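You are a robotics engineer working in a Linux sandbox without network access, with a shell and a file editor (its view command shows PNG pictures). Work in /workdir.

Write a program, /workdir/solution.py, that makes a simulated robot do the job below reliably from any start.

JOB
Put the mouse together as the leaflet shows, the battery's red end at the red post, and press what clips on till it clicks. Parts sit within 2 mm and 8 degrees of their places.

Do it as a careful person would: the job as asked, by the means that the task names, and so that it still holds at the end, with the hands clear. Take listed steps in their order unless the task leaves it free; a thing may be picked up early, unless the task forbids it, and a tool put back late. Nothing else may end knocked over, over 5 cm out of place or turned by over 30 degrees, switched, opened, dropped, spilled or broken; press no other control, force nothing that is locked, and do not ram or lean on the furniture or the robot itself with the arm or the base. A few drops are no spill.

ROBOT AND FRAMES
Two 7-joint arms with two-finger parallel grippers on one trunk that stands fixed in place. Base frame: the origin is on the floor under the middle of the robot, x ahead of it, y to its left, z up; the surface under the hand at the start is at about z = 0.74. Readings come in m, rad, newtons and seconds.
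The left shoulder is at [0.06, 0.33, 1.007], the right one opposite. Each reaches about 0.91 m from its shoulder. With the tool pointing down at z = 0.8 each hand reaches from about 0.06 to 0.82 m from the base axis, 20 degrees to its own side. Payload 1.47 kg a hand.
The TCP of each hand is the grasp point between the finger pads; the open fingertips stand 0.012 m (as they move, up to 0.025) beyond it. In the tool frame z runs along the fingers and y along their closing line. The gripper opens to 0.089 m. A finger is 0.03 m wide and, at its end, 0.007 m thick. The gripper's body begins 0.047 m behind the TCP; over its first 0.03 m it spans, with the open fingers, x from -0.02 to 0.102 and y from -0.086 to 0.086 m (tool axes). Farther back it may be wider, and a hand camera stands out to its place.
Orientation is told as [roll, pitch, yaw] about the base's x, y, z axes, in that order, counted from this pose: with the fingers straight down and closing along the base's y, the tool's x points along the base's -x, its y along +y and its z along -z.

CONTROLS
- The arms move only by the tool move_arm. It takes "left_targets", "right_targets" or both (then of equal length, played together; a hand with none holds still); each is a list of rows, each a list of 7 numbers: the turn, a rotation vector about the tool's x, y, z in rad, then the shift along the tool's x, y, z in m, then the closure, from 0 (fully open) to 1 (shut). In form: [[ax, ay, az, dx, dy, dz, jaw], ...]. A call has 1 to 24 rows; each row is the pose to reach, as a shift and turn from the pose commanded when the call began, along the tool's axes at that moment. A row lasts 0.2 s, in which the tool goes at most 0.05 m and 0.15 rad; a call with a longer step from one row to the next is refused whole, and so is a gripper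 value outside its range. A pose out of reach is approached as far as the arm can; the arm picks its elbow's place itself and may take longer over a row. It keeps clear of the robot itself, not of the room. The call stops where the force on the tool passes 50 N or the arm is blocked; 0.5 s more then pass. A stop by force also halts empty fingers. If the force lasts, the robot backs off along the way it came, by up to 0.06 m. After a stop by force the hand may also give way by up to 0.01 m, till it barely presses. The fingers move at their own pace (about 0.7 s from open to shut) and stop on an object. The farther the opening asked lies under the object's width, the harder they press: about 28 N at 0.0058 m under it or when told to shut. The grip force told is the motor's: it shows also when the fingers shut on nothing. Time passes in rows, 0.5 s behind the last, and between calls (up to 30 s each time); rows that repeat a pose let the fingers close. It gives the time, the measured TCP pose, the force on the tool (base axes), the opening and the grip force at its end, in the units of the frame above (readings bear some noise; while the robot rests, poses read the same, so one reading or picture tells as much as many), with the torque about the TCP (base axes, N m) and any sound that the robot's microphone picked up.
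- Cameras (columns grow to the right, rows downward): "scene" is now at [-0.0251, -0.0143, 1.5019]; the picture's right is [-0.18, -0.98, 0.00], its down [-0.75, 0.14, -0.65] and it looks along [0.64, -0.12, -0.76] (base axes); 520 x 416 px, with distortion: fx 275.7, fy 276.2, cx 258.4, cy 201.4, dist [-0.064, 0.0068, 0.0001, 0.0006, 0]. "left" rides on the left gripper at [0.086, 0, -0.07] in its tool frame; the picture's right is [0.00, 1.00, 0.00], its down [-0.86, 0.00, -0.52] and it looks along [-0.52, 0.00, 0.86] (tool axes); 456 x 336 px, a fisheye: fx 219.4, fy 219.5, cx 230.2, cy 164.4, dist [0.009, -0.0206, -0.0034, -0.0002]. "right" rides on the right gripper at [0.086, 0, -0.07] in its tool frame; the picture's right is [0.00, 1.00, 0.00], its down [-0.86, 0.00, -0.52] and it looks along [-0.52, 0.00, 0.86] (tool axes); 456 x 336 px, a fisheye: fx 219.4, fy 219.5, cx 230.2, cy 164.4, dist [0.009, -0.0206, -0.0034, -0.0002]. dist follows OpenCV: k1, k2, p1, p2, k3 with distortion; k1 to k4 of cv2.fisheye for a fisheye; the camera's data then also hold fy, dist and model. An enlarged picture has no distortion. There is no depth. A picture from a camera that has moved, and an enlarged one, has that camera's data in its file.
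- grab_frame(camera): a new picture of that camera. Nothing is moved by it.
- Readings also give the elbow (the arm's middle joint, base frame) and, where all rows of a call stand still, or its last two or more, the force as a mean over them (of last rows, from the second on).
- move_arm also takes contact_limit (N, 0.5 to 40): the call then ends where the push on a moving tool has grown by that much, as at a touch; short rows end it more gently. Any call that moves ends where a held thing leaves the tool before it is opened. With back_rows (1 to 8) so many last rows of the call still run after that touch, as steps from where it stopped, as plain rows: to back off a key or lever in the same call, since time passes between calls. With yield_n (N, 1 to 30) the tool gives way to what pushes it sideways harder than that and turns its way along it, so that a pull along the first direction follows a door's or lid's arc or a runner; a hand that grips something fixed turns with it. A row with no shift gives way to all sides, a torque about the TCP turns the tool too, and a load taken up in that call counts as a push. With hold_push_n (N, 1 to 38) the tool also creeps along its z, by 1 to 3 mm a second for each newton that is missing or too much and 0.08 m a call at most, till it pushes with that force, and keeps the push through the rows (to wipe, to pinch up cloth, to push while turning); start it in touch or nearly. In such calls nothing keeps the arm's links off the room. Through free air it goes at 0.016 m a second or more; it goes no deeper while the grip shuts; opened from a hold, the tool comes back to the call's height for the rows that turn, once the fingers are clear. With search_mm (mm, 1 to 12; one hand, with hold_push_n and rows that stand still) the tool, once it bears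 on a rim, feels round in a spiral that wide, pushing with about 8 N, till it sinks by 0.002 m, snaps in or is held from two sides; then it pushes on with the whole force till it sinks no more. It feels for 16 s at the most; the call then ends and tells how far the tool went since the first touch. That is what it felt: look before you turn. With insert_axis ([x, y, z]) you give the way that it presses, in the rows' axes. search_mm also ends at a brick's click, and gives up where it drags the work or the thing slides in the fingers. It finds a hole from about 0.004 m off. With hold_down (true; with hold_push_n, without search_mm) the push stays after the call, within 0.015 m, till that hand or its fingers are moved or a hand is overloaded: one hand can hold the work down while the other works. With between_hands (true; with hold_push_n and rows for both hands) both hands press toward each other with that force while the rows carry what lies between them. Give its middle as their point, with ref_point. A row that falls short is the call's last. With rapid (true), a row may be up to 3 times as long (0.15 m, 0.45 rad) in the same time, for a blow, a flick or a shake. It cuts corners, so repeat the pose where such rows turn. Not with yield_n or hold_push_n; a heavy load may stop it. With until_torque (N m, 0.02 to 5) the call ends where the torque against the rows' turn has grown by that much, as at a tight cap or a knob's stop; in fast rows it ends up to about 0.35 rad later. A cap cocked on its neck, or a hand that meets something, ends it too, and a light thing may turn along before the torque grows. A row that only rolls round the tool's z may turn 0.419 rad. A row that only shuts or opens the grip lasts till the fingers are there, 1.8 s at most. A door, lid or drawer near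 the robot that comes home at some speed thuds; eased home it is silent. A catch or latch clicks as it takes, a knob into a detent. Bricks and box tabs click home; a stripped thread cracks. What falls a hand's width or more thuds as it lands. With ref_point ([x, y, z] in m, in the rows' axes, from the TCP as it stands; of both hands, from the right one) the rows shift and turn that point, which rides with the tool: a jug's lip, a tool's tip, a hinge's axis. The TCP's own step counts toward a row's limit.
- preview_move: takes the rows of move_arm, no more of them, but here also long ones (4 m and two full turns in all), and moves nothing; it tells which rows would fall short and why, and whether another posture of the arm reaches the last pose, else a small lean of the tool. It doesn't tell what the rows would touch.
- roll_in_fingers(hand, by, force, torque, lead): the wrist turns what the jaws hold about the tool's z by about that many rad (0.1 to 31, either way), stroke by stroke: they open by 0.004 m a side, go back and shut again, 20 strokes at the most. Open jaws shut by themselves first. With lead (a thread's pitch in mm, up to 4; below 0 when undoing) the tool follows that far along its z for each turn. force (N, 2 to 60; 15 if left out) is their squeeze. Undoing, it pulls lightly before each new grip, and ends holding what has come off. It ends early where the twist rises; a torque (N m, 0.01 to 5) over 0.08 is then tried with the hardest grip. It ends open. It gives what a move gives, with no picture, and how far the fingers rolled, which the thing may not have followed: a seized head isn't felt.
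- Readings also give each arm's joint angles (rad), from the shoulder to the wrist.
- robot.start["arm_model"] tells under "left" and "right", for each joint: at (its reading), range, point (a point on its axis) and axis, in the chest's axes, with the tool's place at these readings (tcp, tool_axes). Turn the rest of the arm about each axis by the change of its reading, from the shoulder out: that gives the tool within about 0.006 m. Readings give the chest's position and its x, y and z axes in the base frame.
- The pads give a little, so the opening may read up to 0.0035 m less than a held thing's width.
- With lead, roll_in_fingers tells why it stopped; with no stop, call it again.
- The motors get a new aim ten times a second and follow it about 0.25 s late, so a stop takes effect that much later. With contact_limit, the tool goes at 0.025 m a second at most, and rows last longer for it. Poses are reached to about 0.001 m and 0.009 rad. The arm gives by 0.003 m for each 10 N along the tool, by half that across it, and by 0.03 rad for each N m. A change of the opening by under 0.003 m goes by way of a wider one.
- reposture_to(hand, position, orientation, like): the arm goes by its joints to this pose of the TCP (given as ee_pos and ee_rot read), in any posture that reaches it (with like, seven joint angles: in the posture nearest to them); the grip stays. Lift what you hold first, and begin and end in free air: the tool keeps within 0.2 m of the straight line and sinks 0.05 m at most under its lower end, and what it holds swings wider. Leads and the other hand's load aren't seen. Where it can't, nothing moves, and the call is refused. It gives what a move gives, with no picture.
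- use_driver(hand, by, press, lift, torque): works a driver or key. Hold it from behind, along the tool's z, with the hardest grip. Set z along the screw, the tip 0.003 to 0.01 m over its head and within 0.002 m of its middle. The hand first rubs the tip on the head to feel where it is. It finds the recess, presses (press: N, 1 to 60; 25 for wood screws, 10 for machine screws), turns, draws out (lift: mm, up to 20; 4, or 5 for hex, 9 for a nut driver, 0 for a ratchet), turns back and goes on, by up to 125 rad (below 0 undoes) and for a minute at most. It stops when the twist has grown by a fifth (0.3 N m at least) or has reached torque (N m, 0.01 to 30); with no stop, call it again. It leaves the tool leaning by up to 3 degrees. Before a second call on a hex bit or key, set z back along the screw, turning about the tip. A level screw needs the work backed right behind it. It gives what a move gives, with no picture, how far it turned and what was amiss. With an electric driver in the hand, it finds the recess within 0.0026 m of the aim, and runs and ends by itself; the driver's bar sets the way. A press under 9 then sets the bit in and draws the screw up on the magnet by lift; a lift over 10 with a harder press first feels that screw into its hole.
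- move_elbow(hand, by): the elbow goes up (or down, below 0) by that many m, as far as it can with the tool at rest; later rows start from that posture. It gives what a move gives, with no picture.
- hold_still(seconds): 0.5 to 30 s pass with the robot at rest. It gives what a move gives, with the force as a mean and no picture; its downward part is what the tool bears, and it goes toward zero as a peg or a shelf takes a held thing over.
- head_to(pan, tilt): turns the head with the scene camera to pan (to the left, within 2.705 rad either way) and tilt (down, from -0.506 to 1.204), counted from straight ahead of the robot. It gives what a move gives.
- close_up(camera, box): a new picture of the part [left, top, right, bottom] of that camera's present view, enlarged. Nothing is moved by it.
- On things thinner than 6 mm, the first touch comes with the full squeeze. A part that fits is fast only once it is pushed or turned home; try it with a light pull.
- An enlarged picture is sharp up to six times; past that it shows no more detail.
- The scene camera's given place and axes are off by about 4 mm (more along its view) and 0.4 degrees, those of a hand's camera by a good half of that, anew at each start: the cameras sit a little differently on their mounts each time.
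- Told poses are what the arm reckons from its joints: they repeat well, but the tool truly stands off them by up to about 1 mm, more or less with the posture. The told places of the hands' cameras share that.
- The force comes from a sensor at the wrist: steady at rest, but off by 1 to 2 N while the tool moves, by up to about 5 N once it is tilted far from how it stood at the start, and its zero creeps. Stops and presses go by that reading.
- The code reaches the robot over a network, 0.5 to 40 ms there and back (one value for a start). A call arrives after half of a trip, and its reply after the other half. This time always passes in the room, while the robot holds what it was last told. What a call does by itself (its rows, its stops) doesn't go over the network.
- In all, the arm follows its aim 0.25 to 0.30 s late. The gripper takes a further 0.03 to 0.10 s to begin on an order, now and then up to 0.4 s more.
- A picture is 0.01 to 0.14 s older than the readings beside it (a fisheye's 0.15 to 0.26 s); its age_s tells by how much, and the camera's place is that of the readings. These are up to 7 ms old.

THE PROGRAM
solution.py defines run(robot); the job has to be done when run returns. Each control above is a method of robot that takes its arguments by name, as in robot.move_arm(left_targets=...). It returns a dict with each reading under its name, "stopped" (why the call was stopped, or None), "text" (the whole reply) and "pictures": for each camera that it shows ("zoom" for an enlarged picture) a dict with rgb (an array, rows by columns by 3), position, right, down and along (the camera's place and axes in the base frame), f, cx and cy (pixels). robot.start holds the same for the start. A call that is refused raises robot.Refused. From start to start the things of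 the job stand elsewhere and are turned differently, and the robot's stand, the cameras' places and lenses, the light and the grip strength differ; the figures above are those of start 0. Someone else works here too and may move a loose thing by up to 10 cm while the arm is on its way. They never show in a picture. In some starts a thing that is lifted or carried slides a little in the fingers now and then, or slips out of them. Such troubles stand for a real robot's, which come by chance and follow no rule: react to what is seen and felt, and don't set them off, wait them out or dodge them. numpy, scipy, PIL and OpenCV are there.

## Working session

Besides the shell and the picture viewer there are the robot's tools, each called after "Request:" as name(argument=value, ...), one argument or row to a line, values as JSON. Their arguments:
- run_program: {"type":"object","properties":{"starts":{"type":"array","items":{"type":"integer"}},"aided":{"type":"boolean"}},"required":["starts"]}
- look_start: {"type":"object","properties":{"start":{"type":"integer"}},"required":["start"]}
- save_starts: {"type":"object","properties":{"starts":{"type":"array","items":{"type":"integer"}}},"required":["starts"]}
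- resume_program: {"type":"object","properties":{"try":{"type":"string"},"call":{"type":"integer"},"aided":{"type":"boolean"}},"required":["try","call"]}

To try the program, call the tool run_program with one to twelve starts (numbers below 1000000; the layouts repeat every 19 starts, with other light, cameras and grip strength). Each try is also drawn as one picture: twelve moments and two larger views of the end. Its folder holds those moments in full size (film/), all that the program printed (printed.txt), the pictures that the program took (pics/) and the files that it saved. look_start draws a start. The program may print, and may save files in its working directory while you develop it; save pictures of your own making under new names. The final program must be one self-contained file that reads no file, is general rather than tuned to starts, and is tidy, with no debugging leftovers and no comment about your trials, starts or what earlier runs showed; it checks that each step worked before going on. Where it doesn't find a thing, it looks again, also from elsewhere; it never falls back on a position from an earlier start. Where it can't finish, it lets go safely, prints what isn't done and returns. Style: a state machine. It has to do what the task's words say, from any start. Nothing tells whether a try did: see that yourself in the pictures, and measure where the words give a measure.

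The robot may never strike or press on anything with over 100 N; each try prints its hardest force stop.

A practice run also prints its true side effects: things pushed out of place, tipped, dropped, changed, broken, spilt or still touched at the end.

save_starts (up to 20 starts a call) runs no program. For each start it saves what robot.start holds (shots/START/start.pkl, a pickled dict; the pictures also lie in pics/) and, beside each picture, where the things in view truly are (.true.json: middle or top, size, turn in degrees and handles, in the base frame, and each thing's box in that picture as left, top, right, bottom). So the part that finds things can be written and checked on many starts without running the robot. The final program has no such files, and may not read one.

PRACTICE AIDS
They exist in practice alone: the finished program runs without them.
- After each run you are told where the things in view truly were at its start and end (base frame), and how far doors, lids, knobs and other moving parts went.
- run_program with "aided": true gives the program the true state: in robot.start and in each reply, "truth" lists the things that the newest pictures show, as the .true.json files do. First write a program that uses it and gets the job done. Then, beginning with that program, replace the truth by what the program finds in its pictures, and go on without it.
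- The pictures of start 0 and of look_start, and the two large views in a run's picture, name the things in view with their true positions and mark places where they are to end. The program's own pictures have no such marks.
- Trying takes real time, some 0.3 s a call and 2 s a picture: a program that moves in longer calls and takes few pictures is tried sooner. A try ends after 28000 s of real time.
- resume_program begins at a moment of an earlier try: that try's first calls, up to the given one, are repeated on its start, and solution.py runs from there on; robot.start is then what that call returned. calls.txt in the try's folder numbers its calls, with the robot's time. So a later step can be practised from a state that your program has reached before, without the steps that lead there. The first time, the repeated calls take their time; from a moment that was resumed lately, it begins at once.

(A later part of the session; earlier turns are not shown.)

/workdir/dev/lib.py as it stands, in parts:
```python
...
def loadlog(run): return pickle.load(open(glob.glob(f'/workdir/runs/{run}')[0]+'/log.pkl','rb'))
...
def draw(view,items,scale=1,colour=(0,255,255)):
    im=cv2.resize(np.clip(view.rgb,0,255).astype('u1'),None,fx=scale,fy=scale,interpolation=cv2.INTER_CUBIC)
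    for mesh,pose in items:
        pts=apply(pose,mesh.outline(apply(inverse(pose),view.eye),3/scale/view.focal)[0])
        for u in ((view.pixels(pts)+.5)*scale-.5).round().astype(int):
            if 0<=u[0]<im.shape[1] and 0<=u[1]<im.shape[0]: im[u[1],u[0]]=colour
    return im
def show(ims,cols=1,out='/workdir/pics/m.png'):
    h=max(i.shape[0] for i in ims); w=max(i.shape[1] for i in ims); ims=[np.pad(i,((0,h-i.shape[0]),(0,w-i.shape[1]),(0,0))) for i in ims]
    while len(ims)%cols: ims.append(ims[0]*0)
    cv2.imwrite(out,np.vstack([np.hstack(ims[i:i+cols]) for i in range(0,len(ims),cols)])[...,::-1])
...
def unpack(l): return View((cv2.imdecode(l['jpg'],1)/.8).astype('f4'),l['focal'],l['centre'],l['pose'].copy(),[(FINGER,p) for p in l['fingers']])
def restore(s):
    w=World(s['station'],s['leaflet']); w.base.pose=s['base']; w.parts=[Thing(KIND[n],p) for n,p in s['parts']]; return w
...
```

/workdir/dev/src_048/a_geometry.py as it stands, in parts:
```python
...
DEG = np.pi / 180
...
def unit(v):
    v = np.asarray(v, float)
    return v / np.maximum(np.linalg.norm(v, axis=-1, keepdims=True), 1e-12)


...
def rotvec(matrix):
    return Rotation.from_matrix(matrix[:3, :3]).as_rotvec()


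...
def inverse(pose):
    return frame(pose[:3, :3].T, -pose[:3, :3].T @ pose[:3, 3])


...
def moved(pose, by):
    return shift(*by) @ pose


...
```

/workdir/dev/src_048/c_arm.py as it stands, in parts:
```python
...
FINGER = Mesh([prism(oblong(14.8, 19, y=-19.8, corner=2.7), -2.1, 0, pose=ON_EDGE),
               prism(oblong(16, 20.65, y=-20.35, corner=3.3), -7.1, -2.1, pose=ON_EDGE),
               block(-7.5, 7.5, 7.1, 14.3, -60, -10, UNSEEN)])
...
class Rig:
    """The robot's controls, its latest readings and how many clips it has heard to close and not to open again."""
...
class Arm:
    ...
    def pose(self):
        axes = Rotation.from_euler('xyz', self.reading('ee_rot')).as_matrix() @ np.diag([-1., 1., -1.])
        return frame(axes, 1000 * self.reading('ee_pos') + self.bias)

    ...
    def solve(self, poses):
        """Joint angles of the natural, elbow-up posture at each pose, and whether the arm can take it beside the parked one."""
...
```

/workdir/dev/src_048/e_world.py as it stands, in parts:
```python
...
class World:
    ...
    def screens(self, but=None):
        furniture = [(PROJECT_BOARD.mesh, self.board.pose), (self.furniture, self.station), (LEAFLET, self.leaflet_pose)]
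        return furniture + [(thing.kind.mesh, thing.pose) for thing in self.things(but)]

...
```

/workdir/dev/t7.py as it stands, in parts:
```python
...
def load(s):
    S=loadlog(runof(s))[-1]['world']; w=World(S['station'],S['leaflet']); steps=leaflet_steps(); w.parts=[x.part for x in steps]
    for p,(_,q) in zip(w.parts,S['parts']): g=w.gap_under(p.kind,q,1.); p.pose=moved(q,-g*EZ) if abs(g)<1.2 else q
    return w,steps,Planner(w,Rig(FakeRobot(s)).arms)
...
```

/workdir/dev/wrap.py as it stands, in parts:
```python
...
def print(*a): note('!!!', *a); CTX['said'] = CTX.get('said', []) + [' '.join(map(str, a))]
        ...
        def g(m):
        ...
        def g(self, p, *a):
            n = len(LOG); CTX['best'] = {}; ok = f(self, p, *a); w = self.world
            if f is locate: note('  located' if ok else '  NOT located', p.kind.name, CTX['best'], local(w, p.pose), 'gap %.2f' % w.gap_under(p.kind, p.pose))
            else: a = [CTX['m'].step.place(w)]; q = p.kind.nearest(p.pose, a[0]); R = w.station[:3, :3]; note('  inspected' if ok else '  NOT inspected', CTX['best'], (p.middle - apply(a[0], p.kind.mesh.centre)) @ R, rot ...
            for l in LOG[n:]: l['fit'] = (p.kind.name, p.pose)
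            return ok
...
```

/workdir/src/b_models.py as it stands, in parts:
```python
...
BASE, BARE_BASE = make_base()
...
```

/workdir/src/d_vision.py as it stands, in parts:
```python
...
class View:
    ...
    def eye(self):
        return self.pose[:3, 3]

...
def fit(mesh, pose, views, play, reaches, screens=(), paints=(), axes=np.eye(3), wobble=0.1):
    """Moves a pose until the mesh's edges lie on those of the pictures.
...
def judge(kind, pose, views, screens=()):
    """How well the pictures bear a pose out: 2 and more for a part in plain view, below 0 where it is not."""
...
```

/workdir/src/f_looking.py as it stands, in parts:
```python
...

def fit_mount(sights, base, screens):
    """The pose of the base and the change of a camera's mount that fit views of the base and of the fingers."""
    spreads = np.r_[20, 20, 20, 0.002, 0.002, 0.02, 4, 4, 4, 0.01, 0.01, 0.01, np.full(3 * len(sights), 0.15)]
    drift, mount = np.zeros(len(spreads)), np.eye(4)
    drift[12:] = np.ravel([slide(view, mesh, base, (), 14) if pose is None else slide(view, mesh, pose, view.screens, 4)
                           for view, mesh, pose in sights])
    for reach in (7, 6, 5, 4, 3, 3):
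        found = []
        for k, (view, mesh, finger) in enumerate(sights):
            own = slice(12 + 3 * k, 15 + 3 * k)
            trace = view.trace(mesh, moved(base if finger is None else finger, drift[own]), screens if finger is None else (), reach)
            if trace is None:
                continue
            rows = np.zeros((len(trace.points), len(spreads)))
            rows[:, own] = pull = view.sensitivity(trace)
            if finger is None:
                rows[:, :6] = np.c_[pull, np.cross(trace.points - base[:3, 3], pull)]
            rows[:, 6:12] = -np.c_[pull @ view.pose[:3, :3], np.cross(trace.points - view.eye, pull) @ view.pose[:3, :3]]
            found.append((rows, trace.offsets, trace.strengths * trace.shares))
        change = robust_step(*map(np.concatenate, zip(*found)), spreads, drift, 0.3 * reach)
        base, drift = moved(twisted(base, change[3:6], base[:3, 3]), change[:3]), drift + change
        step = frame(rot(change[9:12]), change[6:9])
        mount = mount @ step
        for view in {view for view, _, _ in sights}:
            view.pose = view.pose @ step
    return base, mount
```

```bash
cd /workdir && cat /tmp/t2.out; for s in 4 21 27 33; do echo "== $s"; grep -E "SEEK|DROPPED|NOT loc|failed|NO GRIP|BUG|Error|  located (scroll|circuit)" runs/049_start$s/notes.txt | cut -c1-170; done; cat runs/049_start24/notes.txt | head
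```

```text
0 12s 
1 19s !!batt 9 2.0/-0.2
2 10s 
3 54s !!palm 9 2.3/-9.0
4 29s 
5 68s spee 1 0.9/-9.0
6 11s 
7 19s 
8 27s 
9 19s batt 4 1.3/-0.1
10 14s 
11 24s grey 3 0.3/-0.7
12 26s !!spee 287 0.8/0.5
13 23s !!grey 13 1.2/-1.1
14 34s batt 1 1.4/0.6 | grey 2 0.8/-0.2
15 28s 
16 42s !!palm 10 2.6/-9.0 | grey 1 1.1/-9.0 | spee 2 1.2/-9.0
17 20s 
18 36s grey 1 1.4/-9.0
== 4
[ 146]   located scroll wheel {2: 3.9} [125.38  64.94  13.02] e[  -0.    -0.  -179.8] gap 3.02
[ 146] SEEK before scroll wheel fails 0 searches 0 [125.38  64.94  13.02] e[  -0.    -0.  -179.8] [782. -73. 764.] 12s
[ 179]   DROPPED scroll wheel [ 155.27 -216.39   -1.  ] e[ -0.   -0.  163.4]
[ 200]   NOT located scroll wheel {2: -1.9} [125.38  64.94  13.02] e[  -0.    -0.  -179.8] gap 3.02
[ 226]   located scroll wheel {2: 4.7} [ 155.04 -216.07   -1.  ] e[ -0.   -0.  163.4] gap 0.00
[ 226] SEEK after scroll wheel fails 1 searches 1 [ 155.04 -216.07   -1.  ] e[ -0.   -0.  163.4] [ 501. -103.  750.] 47s
[ 251]   located circuit board {2: 9.3} [-130.07  -95.42    8.35] e[-0.   0.   0.1] gap 8.35
[ 266] SEEK before circuit board fails 0 searches 0 [-130.07  -95.42    8.35] e[-0.   0.   0.1] [622. 182. 767.] 40s
[ 290]   DROPPED circuit board [-201.75  -23.92    0.  ] e[-0.   0.  33.8]
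[ 326]   located circuit board {2: -0.0, 3: 2.0} [-200.56  -24.57    1.47] e[-0.  -0.  34.2] gap 1.47
[ 355] SEEK after circuit board fails 0 searches 0 [-200.56  -24.57    1.47] e[-0.  -0.  34.2] [693. 253. 761.] 64s
[ 388]   DROPPED scroll wheel [-158.96  -56.69   10.  ] e[  -0.    -0.  -164.9]
[ 411]   located scroll wheel {2: 3.6} [-158.83  -56.72   10.  ] e[   0.    -0.  -164.5] gap 0.00
[ 436]   located circuit board {2: 10.1} [-200.97  -23.28    0.  ] e[ 0.  -0.  34.1] gap 0.00
[ 436] SEEK after scroll wheel fails 0 searches 1 [-158.83  -56.72   10.  ] e[   0.    -0.  -164.5] [660. 211. 761.] 48s
[ 450] SEEK before speed button fails 0 searches 0 [  75.98 -128.97    0.  ] e[ 0.   0.  66.7] [588. -24. 763.] 13s
[ 476]   DROPPED speed button [-70.05 -36.57   0.  ] e[ 0.   0.  14.3]
[ 521] SEEK after speed button fails 0 searches 1 [-70.69 -36.68   0.  ] e[  -0.    -0.  -165.8] [680. 123. 763.] 44s
[ 555]   DROPPED scroll wheel [ 194.85 -192.37   -1.  ] e[   0.    -0.  -177.9]
[ 581]   located scroll wheel {2: 3.9} [ 195.24 -191.48   -1.  ] e[   0.    -0.  -179.9] gap 0.00
[ 581] SEEK after scroll wheel fails 0 searches 1 [ 195.24 -191.48   -1.  ] e[   0.    -0.  -179.9] [ 526. -143.  750.] 25s
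[ 611]   DROPPED circuit board [ 138.06 -148.41    0.  ] e[ 0.  -0.  48.2]
[ 634]   located circuit board {2: 7.7} [ 139.07 -148.24    0.  ] e[ 0.  -0.  48.8] gap 0.00
[ 634] SEEK after circuit board fails 0 searches 1 [ 139.07 -148.24    0.  ] e[ 0.  -0.  48.8] [569. -87. 759.] 23s
[ 656]   DROPPED scroll wheel [208.85 -57.05  10.  ] e[  0.   -0.  140.7]
[ 715]   NOT located scroll wheel {2: -2.3} [124.44  50.49  22.27] e[-14.2 -20.7  85.8] gap 12.00
[ 825]   located scroll wheel {2: 7.2} [218.44 -43.64   6.91] e[-65.8   0.   82.6] gap 0.00
[ 836] SEEK after scroll wheel fails 2 searches 3 [218.44 -43.64   6.91] e[-65.8   0.   82.6] [ 674. -166.  758.] 179s
[ 854]   DROPPED circuit board [  78.29 -132.83    0.08] e[-0.2  0.1 86.7]
[ 874]   located circuit board {2: 9.5} [  78.22 -131.69    0.  ] e[ 0.   0.  86.8] gap 0.00
[ 874] SEEK after circuit board fails 0 searches 1 [  78.22 -131.69    0.  ] e[ 0.   0.  86.8] [585. -26. 759.] 20s
== 21
[ 168]   located scroll wheel {2: 3.8} [125.35  65.05  12.66] e[-0.  0.  0.] gap 2.66
[ 168] SEEK before scroll wheel fails 0 searches 0 [125.35  65.05  12.66] e[-0.  0.  0.] [ 732. -224.  764.] 21s
[ 189]   DROPPED scroll wheel [-79.58  14.41  10.  ] e[-0.   0.  33.5]
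[ 209]   NOT located scroll wheel {2: -1.6} [125.35  65.05  12.66] e[-0.  0.  0.] gap 2.66
[ 242]   located scroll wheel {2: 4.6} [-80.1   13.44  10.  ] e[   0.    -0.  -146.6] gap 0.00
[ 242] SEEK after scroll wheel fails 1 searches 1 [-80.1   13.44  10.  ] e[   0.    -0.  -146.6] [681. -18. 762.] 53s
[ 257]   located circuit board {2: 7.1} [-130.03  -95.17    8.1 ] e[0. 0. 0.] gap 8.10
[ 273] SEEK before circuit board fails 0 searches 0 [-130.03  -95.17    8.1 ] e[0. 0. 0.] [573.  32. 768.] 30s
[ 304]   DROPPED circuit board [ -11.9  -232.34  -11.  ] e[  0.    0.  -52.6]
[ 321]   NOT located circuit board {2: -1.1} [-130.03  -95.17    8.1 ] e[0. 0. 0.] gap 8.10
[ 357]   located circuit board {2: 8.8} [ -13.57 -233.16  -11.  ] e[  0.   -0.  -51.5] gap 0.00
[ 357] SEEK after circuit board fails 1 searches 1 [ -13.57 -233.16  -11.  ] e[  0.   -0.  -51.5] [434. -84. 749.] 52s
[ 387]   DROPPED scroll wheel [264.82  -7.94  10.  ] e[   0.    -0.  -131.6]
[ 415]   located scroll wheel {2: 5.8} [264.63  -8.65  10.  ] e[  -0.    0. -131.] gap 0.00
[ 415] SEEK after scroll wheel fails 0 searches 1 [264.63  -8.65  10.  ] e[  -0.    0. -131.] [ 658. -363.  762.] 27s
[ 440] SEEK before grey cover fails 0 searches 0 [177.34 -71.91 -12.55] e[-81.1  -4.  105.7] [ 622. -255.  762.] 25s
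[ 465]   DROPPED grey cover [ 141.04 -196.37  -12.55] e[-81.1  -4.  104.3]
[ 517] SEEK after grey cover fails 0 searches 1 [ 133.27 -191.36  -27.59] e[-56.7 -17.5 101. ] [ 499. -224.  757.] 52s
[ 534] failed scroll wheel right arm: stopped in row 1 (right hand): the held thing left the tool; the commanded pose is now the measured one
[ 548]   located scroll wheel {2: 6.8} [279.   -20.34   6.91] e[-65.8  -0.   48.8] gap 0.00
[ 548] SEEK before scroll wheel fails 0 searches 0 [279.   -20.34   6.91] e[-65.8  -0.   48.8] [ 647. -377.  759.] 11s
[ 572]   DROPPED scroll wheel [ 209.96 -187.17   -4.09] e[-65.8  -0.   86.4]
[ 637]   located scroll wheel {2: 6.1} [ 210.72 -187.98   -4.09] e[-65.8  -0.   86.4] gap 0.00
[ 637] SEEK after scroll wheel fails 0 searches 1 [ 210.72 -187.98   -4.09] e[-65.8  -0.   86.4] [ 479. -309.  748.] 65s
[ 651] failed circuit board right arm: stopped in row 6 (right hand): the held thing left the tool; the commanded pose is now the measured one
[ 681]   NOT located circuit board {2: -0.5, 3: -0.2} [ 134.57 -162.27    0.15] e[ -0.3  -0.1 -60.7] gap 0.00
[ 706]   located circuit board {2: 9.0} [  60.02 -237.57  -11.  ] e[ -0.    0.  -54.2] gap 0.00
[ 706] SEEK before circuit board fails 1 searches 1 [  60.02 -237.57  -11.  ] e[ -0.    0.  -54.2] [ 430. -158.  749.] 53s
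[ 724]   DROPPED circuit board [166.3  -86.26   0.  ] e[ -0.    0.  -79.9]
[ 747]   located circuit board {2: 7.5} [166.02 -86.03   0.  ] e[ -0.    0.  -79.6] gap 0.00
[ 747] SEEK after circuit board fails 0 searches 1 [166.02 -86.03   0.  ] e[ -0.    0.  -79.6] [ 581. -264.  760.] 22s
[ 783]   DROPPED scroll wheel [-186.5  -103.42    6.91] e[-65.8  -0.   86.3]
[ 842]   located scroll wheel {2: 6.6} [-185.01 -103.48    6.91] e[-65.8   0.   95.3] gap 0.00
[ 842] SEEK after scroll wheel fails 0 searches 1 [-185.01 -103.48    6.91] e[-65.8   0.   95.3] [564.  87. 759.] 59s
[ 864]   DROPPED circuit board [-90.97  28.15   0.  ] e[ -0.    0.  -28.1]
[ 889]   located circuit board {2: 8.4} [-90.26  27.68   0.  ] e[  0.   -0.  -28.3] gap 0.00
[ 889] SEEK after circuit board fails 0 searches 1 [-90.26  27.68   0.  ] e[  0.   -0.  -28.3] [695.  -8. 760.] 25s
== 27
[ 178]   located scroll wheel {2: 3.6} [124.59  65.11  11.77] e[-0.   0.  -0.2] gap 1.77
[ 178] SEEK before scroll wheel fails 0 searches 0 [124.59  65.11  11.77] e[-0.   0.  -0.2] [ 732. -172.  763.] 17s
[ 200]   DROPPED scroll wheel [-75.57 -33.39  10.  ] e[ -0.    0.  -47.6]
[ 222]   NOT located scroll wheel {2: -2.2} [124.59  65.11  11.77] e[-0.   0.  -0.2] gap 1.77
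[ 253]   located scroll wheel {2: 5.0} [-75.92 -31.81  10.  ] e[  0.   0. 132.] gap 0.00
[ 253] SEEK after scroll wheel fails 1 searches 1 [-75.92 -31.81  10.  ] e[  0.   0. 132.] [635.  28. 761.] 52s
[ 265]   located circuit board {2: 8.8} [-129.85  -95.01    7.88] e[-0.   0.   0.1] gap 7.88
[ 265] SEEK before circuit board fails 0 searches 0 [-129.85  -95.01    7.88] e[-0.   0.   0.1] [572.  82. 767.] 12s
[ 292]   DROPPED circuit board [ 103.24 -170.32    0.  ] e[-0.   0.  -7.9]
[ 353]   NOT located circuit board {2: -0.0, 3: 0.0, 4: 0.0} [-129.85  -95.01    7.88] e[-0.   0.   0.1] gap 7.88
[ 380]   located circuit board {2: 6.2} [ 105.15 -170.76    0.  ] e[ 0.   0.  -7.9] gap 0.00
[ 380] SEEK after circuit board fails 1 searches 1 [ 105.15 -170.76    0.  ] e[ 0.   0.  -7.9] [ 496. -153.  759.] 88s
[ 410]   DROPPED scroll wheel [  76.2  -203.38   -1.  ] e[ 0.   0.  89.1]
[ 455]   located scroll wheel {2: 6.3} [  76.26 -204.74   -1.  ] e[-0. -0. 89.] gap 0.00
[ 468]   located circuit board {2: 6.6} [ 105.07 -170.83    0.  ] e[ 0.   0.  -7.9] gap 0.00
[ 468] SEEK after scroll wheel fails 0 searches 1 [  76.26 -204.74   -1.  ] e[-0. -0. 89.] [ 462. -124.  750.] 57s
[ 481] SEEK before lens fails 0 searches 0 [  25.81 -189.96   -4.11] e[-180.    74.4   80. ] [470. -72. 745.] 13s
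[ 568] failed lens right arm: stopped in row 8 (right hand): the arm was blocked (hand on something outside); the commanded pose is now the measured one
[ 597] SEEK before lens fails 0 searches 0 [  25.38 -189.74   -4.11] e[-180.    74.4   80.5] [471. -72. 745.] 9s
[ 667] failed lens right arm: stopped in row 3 (right hand): the arm was blocked (hand on something outside); the commanded pose is now the measured one
[ 692] SEEK before lens fails 0 searches 0 [  24.95 -191.25   -4.11] e[-180.    74.4   80.3] [469. -71. 745.] 8s
[ 765] failed lens right arm: stopped in row 4 (right hand): the arm was blocked (hand on something outside); the commanded pose is now the measured one
[ 808]   DROPPED scroll wheel [-79.75 -26.89  10.  ] e[-0.  -0.  70.9]
[ 832]   located scroll wheel {2: 5.2} [-78.77 -26.11  10.  ] e[   0.    -0.  -109.6] gap 0.00
[ 832] SEEK after scroll wheel fails 0 searches 1 [-78.77 -26.11  10.  ] e[   0.    -0.  -109.6] [641.  31. 761.] 24s
[ 852]   DROPPED circuit board [-126.53 -158.42    0.  ] e[ 0.  0. -6.]
[ 871]   located circuit board {2: 9.0} [-125.7  -158.72    0.  ] e[-0.  0. -6.] gap 0.00
[ 880] SEEK after circuit board fails 0 searches 1 [-125.7  -158.72    0.  ] e[-0.  0. -6.] [508.  78. 759.] 28s
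[ 898]   DROPPED scroll wheel [ 134.3  -161.66   10.  ] e[  0.   -0.  -60.9]
[ 920]   located scroll wheel {2: 3.2} [ 133.64 -160.1    10.  ] e[  0.   -0.  118.8] gap 0.00
[ 920] SEEK after scroll wheel fails 0 searches 1 [ 133.64 -160.1    10.  ] e[  0.   -0.  118.8] [ 507. -181.  761.] 21s
[ 937]   DROPPED circuit board [ 178.13 -143.24    0.  ] e[ -0.    0.  -29.9]
[ 956]   located circuit board {2: 7.1} [ 179.23 -143.84    0.  ] e[ -0.    0.  -30.3] gap 0.00
[ 964]   located scroll wheel {2: 4.1} [ 133.79 -160.01   10.  ] e[  0.   0. 119.] gap 0.00
[ 964] SEEK after circuit board fails 0 searches 1 [ 179.23 -143.84    0.  ] e[ -0.    0.  -30.3] [ 523. -227.  759.] 26s
== 33
[ 181]   located scroll wheel {2: 3.4} [125.33  65.16  12.8 ] e[ 0.   0.  -0.1] gap 2.80
[ 181] SEEK before scroll wheel fails 0 searches 0 [125.33  65.16  12.8 ] e[ 0.   0.  -0.1] [ 732. -123.  764.] 18s
[ 202]   DROPPED scroll wheel [152.43  44.93  10.  ] e[0.  0.  3.6]
[ 232]   located scroll wheel {2: 1.0, 3: 1.9} [151.49  44.51  10.  ] e[ 0.  -0.   3.7] gap 0.00
[ 245] SEEK after scroll wheel fails 0 searches 0 [151.49  44.51  10.  ] e[ 0.  -0.   3.7] [ 711. -149.  761.] 43s
[ 266]   located circuit board {2: 9.9} [-129.88  -95.23    7.72] e[ 0.  -0.   0.2] gap 7.72
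[ 266] SEEK before circuit board fails 0 searches 0 [-129.88  -95.23    7.72] e[ 0.  -0.   0.2] [572. 133. 767.] 21s
[ 294]   DROPPED circuit board [-186.75   16.37    0.  ] e[ 0.  -0.  17.8]
[ 348]   NOT located circuit board {2: 0.0, 3: 0.3, 4: 0.2} [-129.88  -95.23    7.72] e[ 0.  -0.   0.2] gap 7.72
[ 381]   located circuit board {2: 9.7} [-185.55   16.34    0.  ] e[ 0.  -0.  17.6] gap 0.00
[ 392] SEEK after circuit board fails 1 searches 1 [-185.55   16.34    0.  ] e[ 0.  -0.  17.6] [684. 188. 759.] 98s
[ 414]   DROPPED scroll wheel [  10.93 -107.43   10.  ] e[ 0.  -0.  25.6]
[ 439]   located scroll wheel {2: 5.0} [  10.89 -107.63   10.  ] e[   0.     0.  -154.6] gap 0.00
[ 439] SEEK after scroll wheel fails 0 searches 1 [  10.89 -107.63   10.  ] e[   0.     0.  -154.6] [559.  -8. 761.] 25s
[ 455] SEEK before grey cover fails 0 searches 0 [269.58  74.01  -8.97] e[-33.9   8.  125.3] [ 774. -252.  761.] 15s
[ 483]   DROPPED grey cover [222.13 -86.32   2.03] e[-33.9   8.  124.4]
[ 512] SEEK after grey cover fails 0 searches 1 [218.35 -84.65 -11.72] e[-23.2  -7.5 122.8] [ 613. -208.  765.] 29s
[ 540]   DROPPED scroll wheel [109.09 -33.3   10.  ] e[  0.    0.  -98.7]
[ 570]   located scroll wheel {2: 5.4} [108.83 -33.13  10.  ] e[ 0.   0.  81.1] gap 0.00
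[ 570] SEEK after scroll wheel fails 0 searches 1 [108.83 -33.13  10.  ] e[ 0.   0.  81.1] [ 634. -106.  761.] 29s
[ 585] failed circuit board the circuit board is not where it was seen
[ 625]   NOT located circuit board {2: 0.0, 3: -0.2} [-185.55   16.34    0.  ] e[ 0.  -0.  17.6] gap 0.00
[ 649]   located circuit board {2: 10.1} [-263.24   18.09    0.  ] e[ 0.  -0.  14.5] gap 0.00
[ 658] SEEK before circuit board fails 1 searches 1 [-263.24   18.09    0.  ] e[ 0.  -0.  14.5] [685. 266. 759.] 70s
[ 676]   DROPPED circuit board [-251.2   -51.19    0.  ] e[  0.  -0. -31.]
[ 697]   located circuit board {2: 10.1} [-250.27  -50.84    0.  ] e[  0.    0.  -31.6] gap 0.00
[ 697] SEEK after circuit board fails 0 searches 1 [-250.27  -50.84    0.  ] e[  0.    0.  -31.6] [616. 253. 759.] 21s
[ 720]   DROPPED scroll wheel [175.37  54.79  10.  ] e[  0.    0.  135.9]
[ 741]   located scroll wheel {2: 4.9} [174.64  54.29   8.67] e[ -0.    0.  136.1] gap -1.33
[ 752] SEEK after scroll wheel fails 0 searches 1 [174.64  54.29   8.67] e[ -0.    0.  136.1] [ 721. -172.  760.] 32s
[ 773]   DROPPED circuit board [-180.6   -91.91    0.  ] e[  0.    0.  -69.5]
[ 794]   located circuit board {2: 10.0} [-180.27  -92.14    0.  ] e[  0.    0.  -69.6] gap 0.00
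[ 794] SEEK after circuit board fails 0 searches 1 [-180.27  -92.14    0.  ] e[  0.    0.  -69.6] [575. 183. 759.] 20s
Traceback (most recent call last):
  File "solution.py", line 2620, in run
    CTX['m'] = m; CTX['do'](m) if 'do' in CTX else m.run(state)
                  ~~~~~~~~~^^^
  File "solution.py", line 2627, in experiment
    t0 = time.time(); m.get_ready(); m.calibrate(); w = m.world
                                     ~~~~~~~~~~~^^
  File "solution.py", line 2534, in g
    try: nxt = f(m)
               ~^^^
```

```bash
cd /workdir && sed 's#exec(open(./workdir/dev/lib.py.).read())#exec(open("/workdir/dev/lib.py").read().replace("/workdir/src/","/workdir/dev/src_048/"))#' dev/t2.py > /tmp/t2old.py && (python /tmp/t2old.py 12 13 11 5 > /tmp/t2old.out 2>&1 &); sed -n '/SEEK before lens/,/DROPPED scroll/p' runs/049_start27/notes.txt | cut -c1-200 | head -20; grep -c . runs/049_start24/calls.txt; cat > dev/t29.py <<'E'
exec(open('/workdir/dev/lib.py').read())
L=loadlog('049_start24'); H=[l for l in L if 'side' in l]; w=restore(H[0]['world'])
views=[unpack(l) for l in H]
sights=[(v,BASE.mesh,None) for v in views[:4]]
for v in views[4:6]: sights+=[(v,FINGER,p) for _,p in v.screens]
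before=[draw(v,[(BASE.mesh,w.base.pose)]) for v in views[:4]]
base,ch=fit_mount(sights,w.base.pose,w.screens(w.base))
print(base[:3,3],w.base.pose[:3,3],ch[:3,3],rotvec(ch)/DEG,[round(judge(BASE,base,[v]).score,2) for v in views[:4]])
show(before+[draw(v,[(BASE.mesh,base)]) for v in views[:4]]+[draw(v,v.screens) for v in views[4:6]],4)
E
python dev/t29.py
```

```text
[ 481] SEEK before lens fails 0 searches 0 [  25.81 -189.96   -4.11] e[-180.    74.4   80. ] [470. -72. 745.] 13s
[ 540]     sight 0 locate lens score 3.8 shift [ 0.14 -0.18  0.04] turn [-0.01  0.    0.58] open 21.6
[ 542]       touch 350 miss [-0.41  0.28  0.02] F [ 0.5 -2.2 -0.6] 4.0 floor 0.5
[ 544]       touch 351 miss [-0.31 -0.22  2.42] F [ 0.3 -2.2  0. ] 2.0 floor 0.4
[ 568]    call 362 stopped: stopped in row 8 (right hand): the arm was blocked (hand on something outside); the commanded pose is now the measured one
[ 568] failed lens right arm: stopped in row 8 (right hand): the arm was blocked (hand on something outside); the commanded pose is now the measured one
[ 585]       touch 374 miss [-0.23  0.14  0.15] F [ 0.2 -2.1 -0.9] 3.0 floor 0.5
[ 597]   located lens {2: 3.7} [  25.38 -189.74   -4.11] e[-180.    74.4   80.5] gap 0.00
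[ 597] SEEK before lens fails 0 searches 0 [  25.38 -189.74   -4.11] e[-180.    74.4   80.5] [471. -72. 745.] 9s
[ 649]     sight 0 locate lens score 3.7 shift [ 0.28 -0.57  0.01] turn [-0.01  0.01 -0.01] open 22.9
[ 651]       free  396 miss [-0.44  0.35 -0.05] F [ 0.2 -1.9 -0.4] 4.0 floor 0.4
[ 651]       touch 397 miss [-0.44  0.05  2.35] F [ 0.3 -2.2 -0.6] 2.0 floor 0.4
[ 667]    call 408 stopped: stopped in row 3 (right hand): the arm was blocked (hand on something outside); the commanded pose is now the measured one
[ 667] failed lens right arm: stopped in row 3 (right hand): the arm was blocked (hand on something outside); the commanded pose is now the measured one
[ 681]       free  419 miss [-0.62 -0.53  0.31] F [ 0.2 -2.2 -0.9] 3.0 floor 0.8
[ 692]   located lens {2: 3.7} [  24.95 -191.25   -4.11] e[-180.    74.4   80.3] gap 0.00
[ 692] SEEK before lens fails 0 searches 0 [  24.95 -191.25   -4.11] e[-180.    74.4   80.3] [469. -71. 745.] 8s
[ 750]     sight 0 locate lens score 4.1 shift [-0.1  -0.34  0.04] turn [-0.01  0.01  0.07] open 21.6
[ 751]       touch 441 miss [ 0.52 -0.28 -0.07] F [ 0.  -2.2 -0.4] 4.0 floor 0.4
[ 752]       touch 442 miss [ 0.52 -0.38  2.43] F [ 0.1 -2.3 -0.6] 2.0 floor 0.4
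56
[ 667.13 -147.97  750.26] [ 664.86 -142.85  740.49] [ 0.79  0.04 -4.49] [-0.26 -0.09 -0.1 ] [np.float64(-4.65), np.float64(1.94), np.float64(1.08), np.float64(1.25)]
```

View /workdir/pics/m.png

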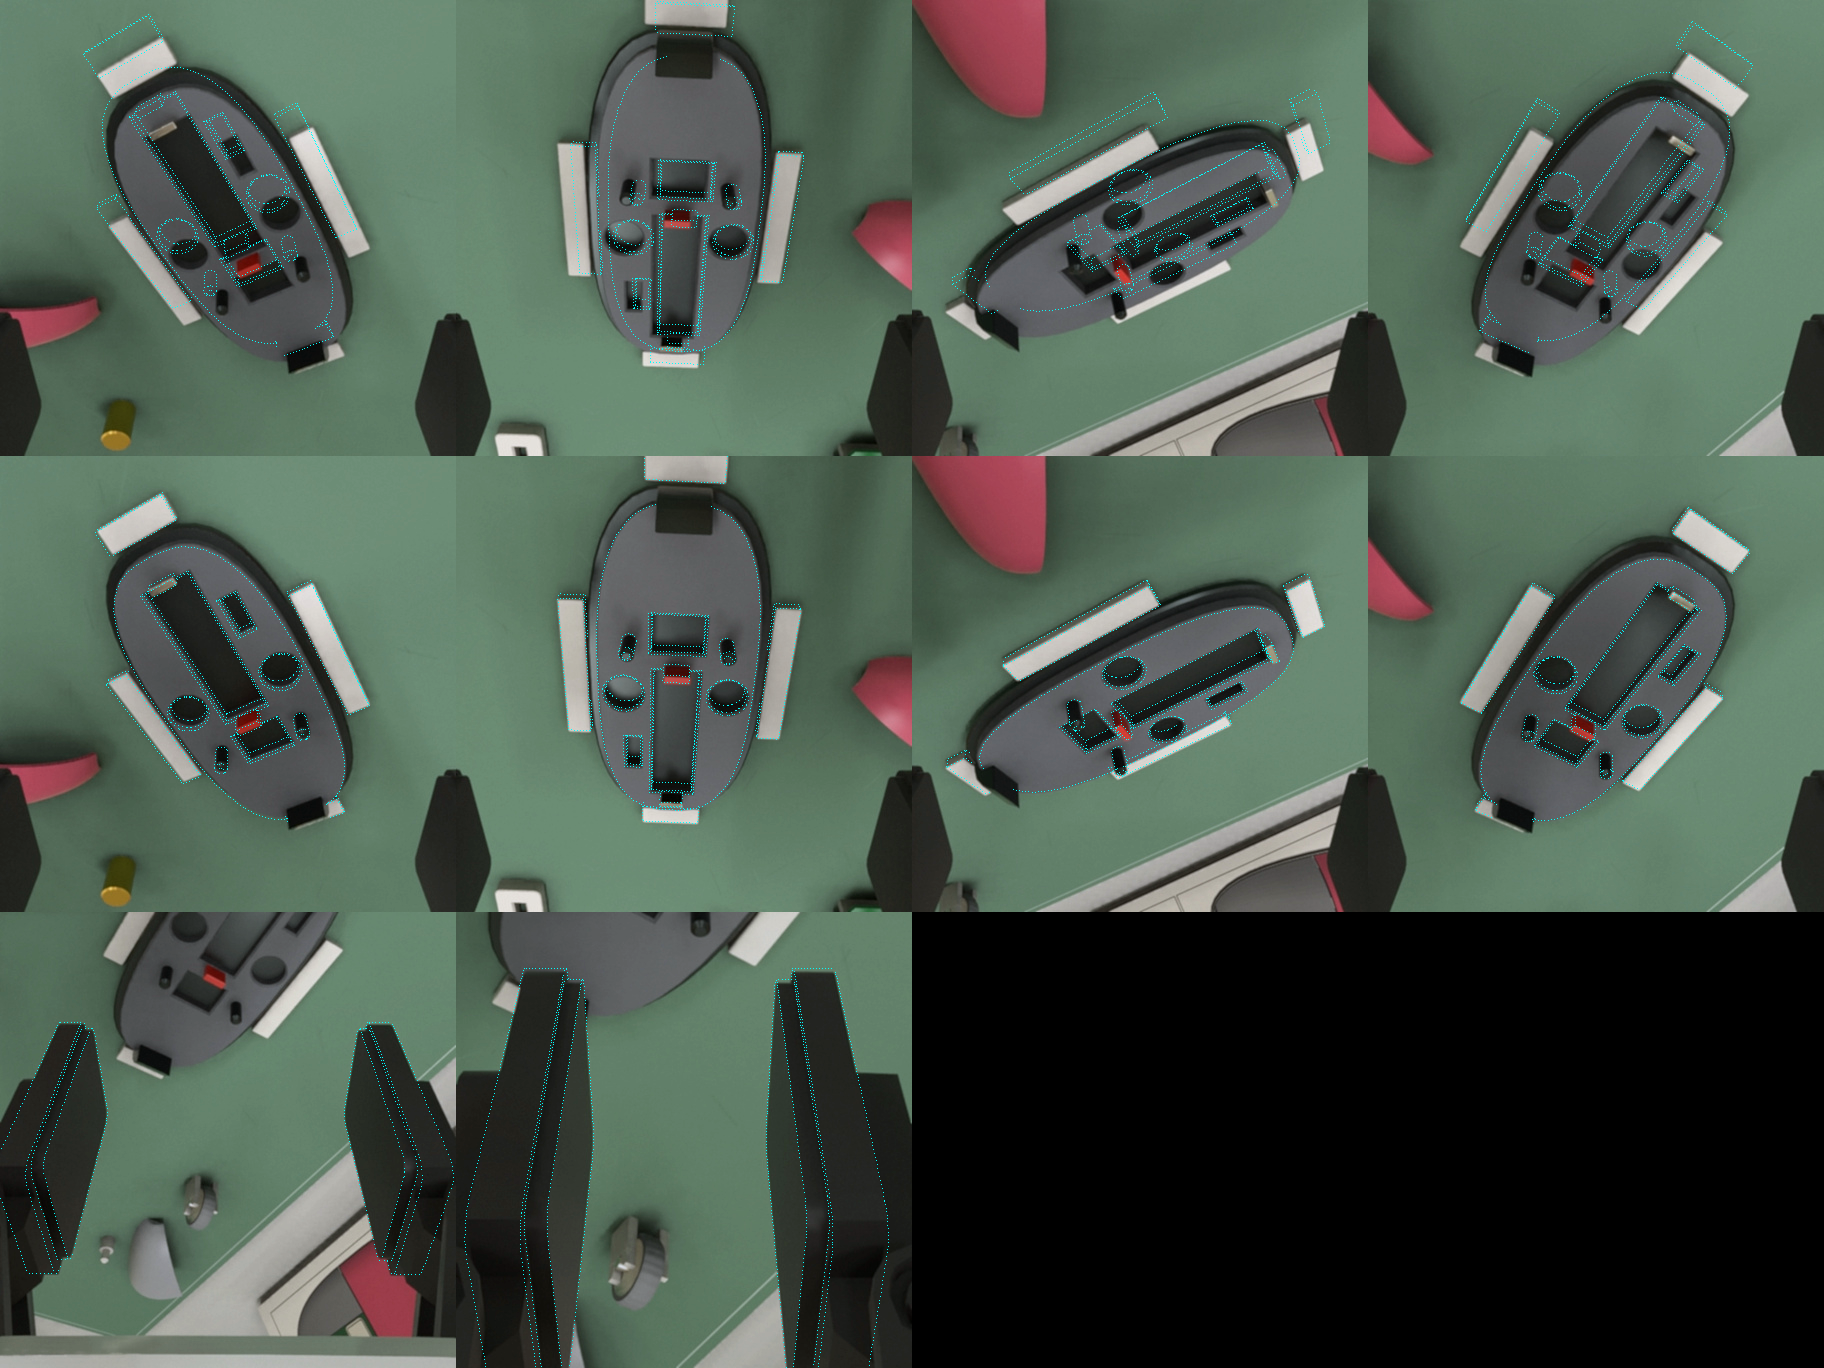

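```bash
cd /workdir && cat /tmp/t2old.out; cat > dev/t30.py <<'E'
import sys
src=open('/workdir/dev/lib.py').read()
exec(src)
code=open('/workdir/src/f_looking.py').read(); code=code[code.index('def fit_mount'):]
def variant(reach):
    ns=dict(globals()); exec(code.replace('(), 14)',f'(), {reach})'),ns); return ns['fit_mount']
V={r:variant(r) for r in (14,30)}
R=np.random.default_rng(int(sys.argv[1])); runs=sys.argv[2:]
for run in runs:
    L=loadlog(run); H=[l for l in L if 'side' in l][:6]; w=restore(H[0]['world'])
    def go(reach,twice,off):
        views=[unpack(l) for l in H]; sights=[(v,BASE.mesh,None) for v in views[:4]]
        for v in views[4:6]: sights+=[(v,FINGER,p) for _,p in v.screens]
        base,m=moved(w.base.pose,off),np.eye(4)
        for r in [reach]+[14]*twice:
            base,ch=V[r](sights,base,[(a,moved(b,base[:3,3]-w.base.pose[:3,3])) for a,b in w.screens(w.base)]); m=m@ch
        return base[:3,3],m,min(judge(BASE,base,[v]).score for v in views[:4])
    ref=go(30,2,np.zeros(3)); out=[]
    for size in (0,14,22):
        off=(ref[0]-w.base.pose[:3,3]+size*unit(R.normal(size=3))) if size else np.zeros(3)
        out.append(' '.join('%4.1f/%4.1f'%(np.linalg.norm(g[0]-ref[0]),g[2]) for g in (go(r,t,off) for r,t in ((14,0),(30,0),(30,1)))))
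    print(run,(ref[0]-w.base.pose[:3,3]).round(0),ref[1][:3,3].round(1),'%.1f'%ref[2],' || '.join(out),flush=True)
E
(python dev/t30.py 1 049_start24 049_start4 049_start21 049_start27 049_start33 > /tmp/a.out & python dev/t30.py 2 045_start131 045_start132 045_start133 045_start134 045_start135 > /tmp/b.out; wait); cat /tmp/a.out /tmp/b.out; cat /tmp/t2old.out
```

```text
12 18s spee 3 0.4/-1.5
049_start24 [ 2. -5. 10.] [ 0.8 -0.2 -4.5] -4.5  0.2/-4.7  0.2/-4.7  0.1/-4.4 ||  0.1/-3.6  0.1/-3.8  0.1/-4.4 ||  0.8/-4.2  0.1/-3.8  0.1/-4.4
049_start4 [-6.  1. -2.] [ 0.7  0.8 -2.7] 5.2  0.0/ 5.2  0.0/ 5.2  0.0/ 5.1 ||  0.2/ 5.0  0.2/ 5.1  0.0/ 5.2 ||  1.1/-9.3  1.1/-9.1  0.0/ 5.2
049_start21 [ 3. -1. -5.] [1.  0.3 0. ] 3.5  0.3/ 2.5  0.3/ 2.5  0.0/ 3.4 ||  0.0/ 3.3  0.0/ 3.2  0.0/ 3.5 ||  0.1/ 3.2  0.0/ 3.3  0.0/ 3.5
049_start27 [1. 3. 3.] [-1.9  2.3  0.3] 3.4  0.1/ 3.2  0.1/ 3.2  0.0/ 3.4 ||  0.1/ 3.2  0.1/ 3.2  0.0/ 3.4 ||  0.9/-2.5  0.9/ 1.0  0.1/ 3.2
049_start33 [4. 4. 5.] [-1.3  0.8 -0.4] 1.1  0.1/ 1.0  0.1/ 1.0  0.0/ 1.1 ||  0.1/ 1.0  0.1/ 1.0  0.0/ 1.1 ||  1.5/-4.6  0.4/ 1.5  0.0/ 1.0
045_start131 [ -2. -12.   7.] [ 1.6  2.1 -3.4] 4.6  0.0/ 4.7  0.0/ 4.7  0.0/ 4.6 ||  0.0/ 4.7  0.0/ 4.7  0.0/ 4.6 ||  3.1/-5.2  0.1/ 4.6  0.0/ 4.6
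045_start132 [-13.   5.  -1.] [-0.6  0.4  0.3] 2.4  0.1/ 2.6  0.1/ 2.5  0.1/ 2.6 ||  0.3/ 2.7  0.2/ 2.7  0.1/ 2.3 ||  0.1/ 2.3  0.1/ 2.3  0.1/ 2.5
045_start133 [ -3. -13.   3.] [-1.  -1.3  2.7] 1.4  0.0/ 1.3  0.0/ 1.3  0.0/ 1.4 ||  0.2/ 1.1  0.2/ 1.1  0.0/ 1.5 ||  0.0/ 1.4  0.0/ 1.3  0.0/ 1.4
045_start134 [-7. -3.  7.] [-0.2  0.7  1.9] 1.1  0.0/ 1.0  0.0/ 1.0  0.0/ 1.1 ||  0.3/ 0.5  0.4/ 0.6  0.0/ 1.0 ||  4.8/-11.2  1.6/-2.5  0.0/ 1.0
045_start135 [-6. -1.  0.] [-1.9 -1.2 -1.8] 3.2  0.0/ 3.5  0.0/ 3.5  0.0/ 3.3 ||  0.9/ 1.4  0.9/ 1.2  0.0/ 3.5 ||  0.4/ 1.1  0.0/ 3.4  0.0/ 3.4
12 18s spee 3 0.4/-1.5
13 26s !!grey 13 1.2/-1.1
11 39s grey 3 0.3/-1.0
5 74s spee 1 0.9/-9.0
```

```bash
cd /workdir && sed -n '348,364p' runs/049_start27/calls.txt | tr '\n' ';'; ls runs/049_start27/film; cat > dev/t31.py <<'E'
exec(open('/workdir/dev/lib.py').read())
L=loadlog('049_start27'); D=pickle.load(open('/workdir/runs/049_start27/snaps.pkl','rb'))
class R: start=D['start']
arm=Rig(R()).arms[1]
for l in L:
    if 'tool' in l and 340<l['call']<460:
        w=restore(l['world']); q=inverse(w.station)@l['tool']; print(l['call'],l['tag'],l['side'],q[:3,3].round(),'z',q[:3,2],'x',q[:3,0],arm.solve([l['tool']])[0])
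print([(k,v['state'],(inverse(w.station)@v['arms'][1][2])[:3,3].round(),(inverse(w.station)@v['arms'][1][2])[:3,2]) for k,v in D.items() if k!='start' and 340<k<470])
L=loadlog('049_start24'); H=[l for l in L if 'side' in l]; w=restore(H[0]['world'])
views=[unpack(l) for l in H]
sights=[(v,BASE.mesh,None) for v in views[:4]]
for v in views[4:6]: sights+=[(v,FINGER,p) for _,p in v.screens]
base,ch=fit_mount(sights,w.base.pose,w.screens(w.base))
for v in views[:4]:
    p=fit(BASE.mesh,base,[v],(1,1,1,1e-4,1e-4,1e-4),(4,3,3),wobble=.01); print((p[:3,3]-base[:3,3])@v.pose[:3,:3],judge(BASE,base,[v]).score,judge(BASE,p,[v]).score)
E
python dev/t31.py
```

```text
348 562.6 s close_up;349 564.4 s move_arm;350 566.4 s move_arm;351 568.0 s move_arm;352 569.3 s move_arm;353 570.2 s move_arm;354 571.2 s move_arm;355 574.5 s move_elbow;356 576.6 s move_arm;357 577.6 s move_elbow;358 579.8 s move_arm;359 581.9 s move_arm;360 584.0 s move_arm;361 586.1 s move_arm;362 588.5 s move_arm;363 590.0 s hold_still;364 591.4 s move_arm;00_0s.png
01_73s.png
02_109s.png
03_170s.png
04_247s.png
05_376s.png
06_487s.png
07_693s.png
08_856s.png
09_931s.png
10_1002s.png
11_1099s.png
348 0 locate right [  22. -214.   55.] z [ 0.05  0.26 -0.96] x [-0.16 -0.95 -0.27] [[ 0.75  0.19 -0.13  2.39 -0.43  0.41 -1.96]]
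381 0 locate right [  22. -200.   74.] z [ 0. -0. -1.] x [-0.68 -0.73 -0.  ] [[ 0.57  0.25 -0.    2.17 -0.    0.72 -1.82]]
387 0 locate right [  26. -192.   74.] z [-0. -0. -1.] x [ 0.22  0.98 -0.  ] [[0.55 0.26 0.   2.15 0.   0.73 0.77]]
394 0 locate right [  21. -215.   55.] z [ 0.04  0.27 -0.96] x [-0.16 -0.95 -0.27] [[ 0.76  0.19 -0.14  2.39 -0.44  0.4  -1.95]]
426 0 locate right [  20. -201.   74.] z [-0.  0. -1.] x [-0.68 -0.74  0.  ] [[ 0.57  0.24  0.    2.18  0.    0.71 -1.82]]
432 0 locate right [  25. -192.   74.] z [-0.  0. -1.] x [0.22 0.98 0.  ] [[ 0.56  0.26 -0.    2.16  0.    0.72  0.78]]
439 0 locate right [  21. -216.   55.] z [ 0.04  0.26 -0.96] x [-0.17 -0.95 -0.27] [[ 0.76  0.19 -0.13  2.39 -0.43  0.41 -1.95]]
[(378, 'locate', array([  21., -217.,   61.]), array([ 0.04,  0.27, -0.96])), (423, 'locate', array([  20., -218.,   62.]), array([ 0.05,  0.26, -0.96]))]
[ 0.38 -0.62  0.51] -4.652009777657122 3.100755771947964
[ 0.14  0.34 -0.52] 1.9402614874912658 3.899322755380698
[-0.48  0.14 -0.8 ] 1.077259573435169 3.34490793674542
[-0.36  0.04 -0.91] 1.2540625725641172 4.145208032603268
```

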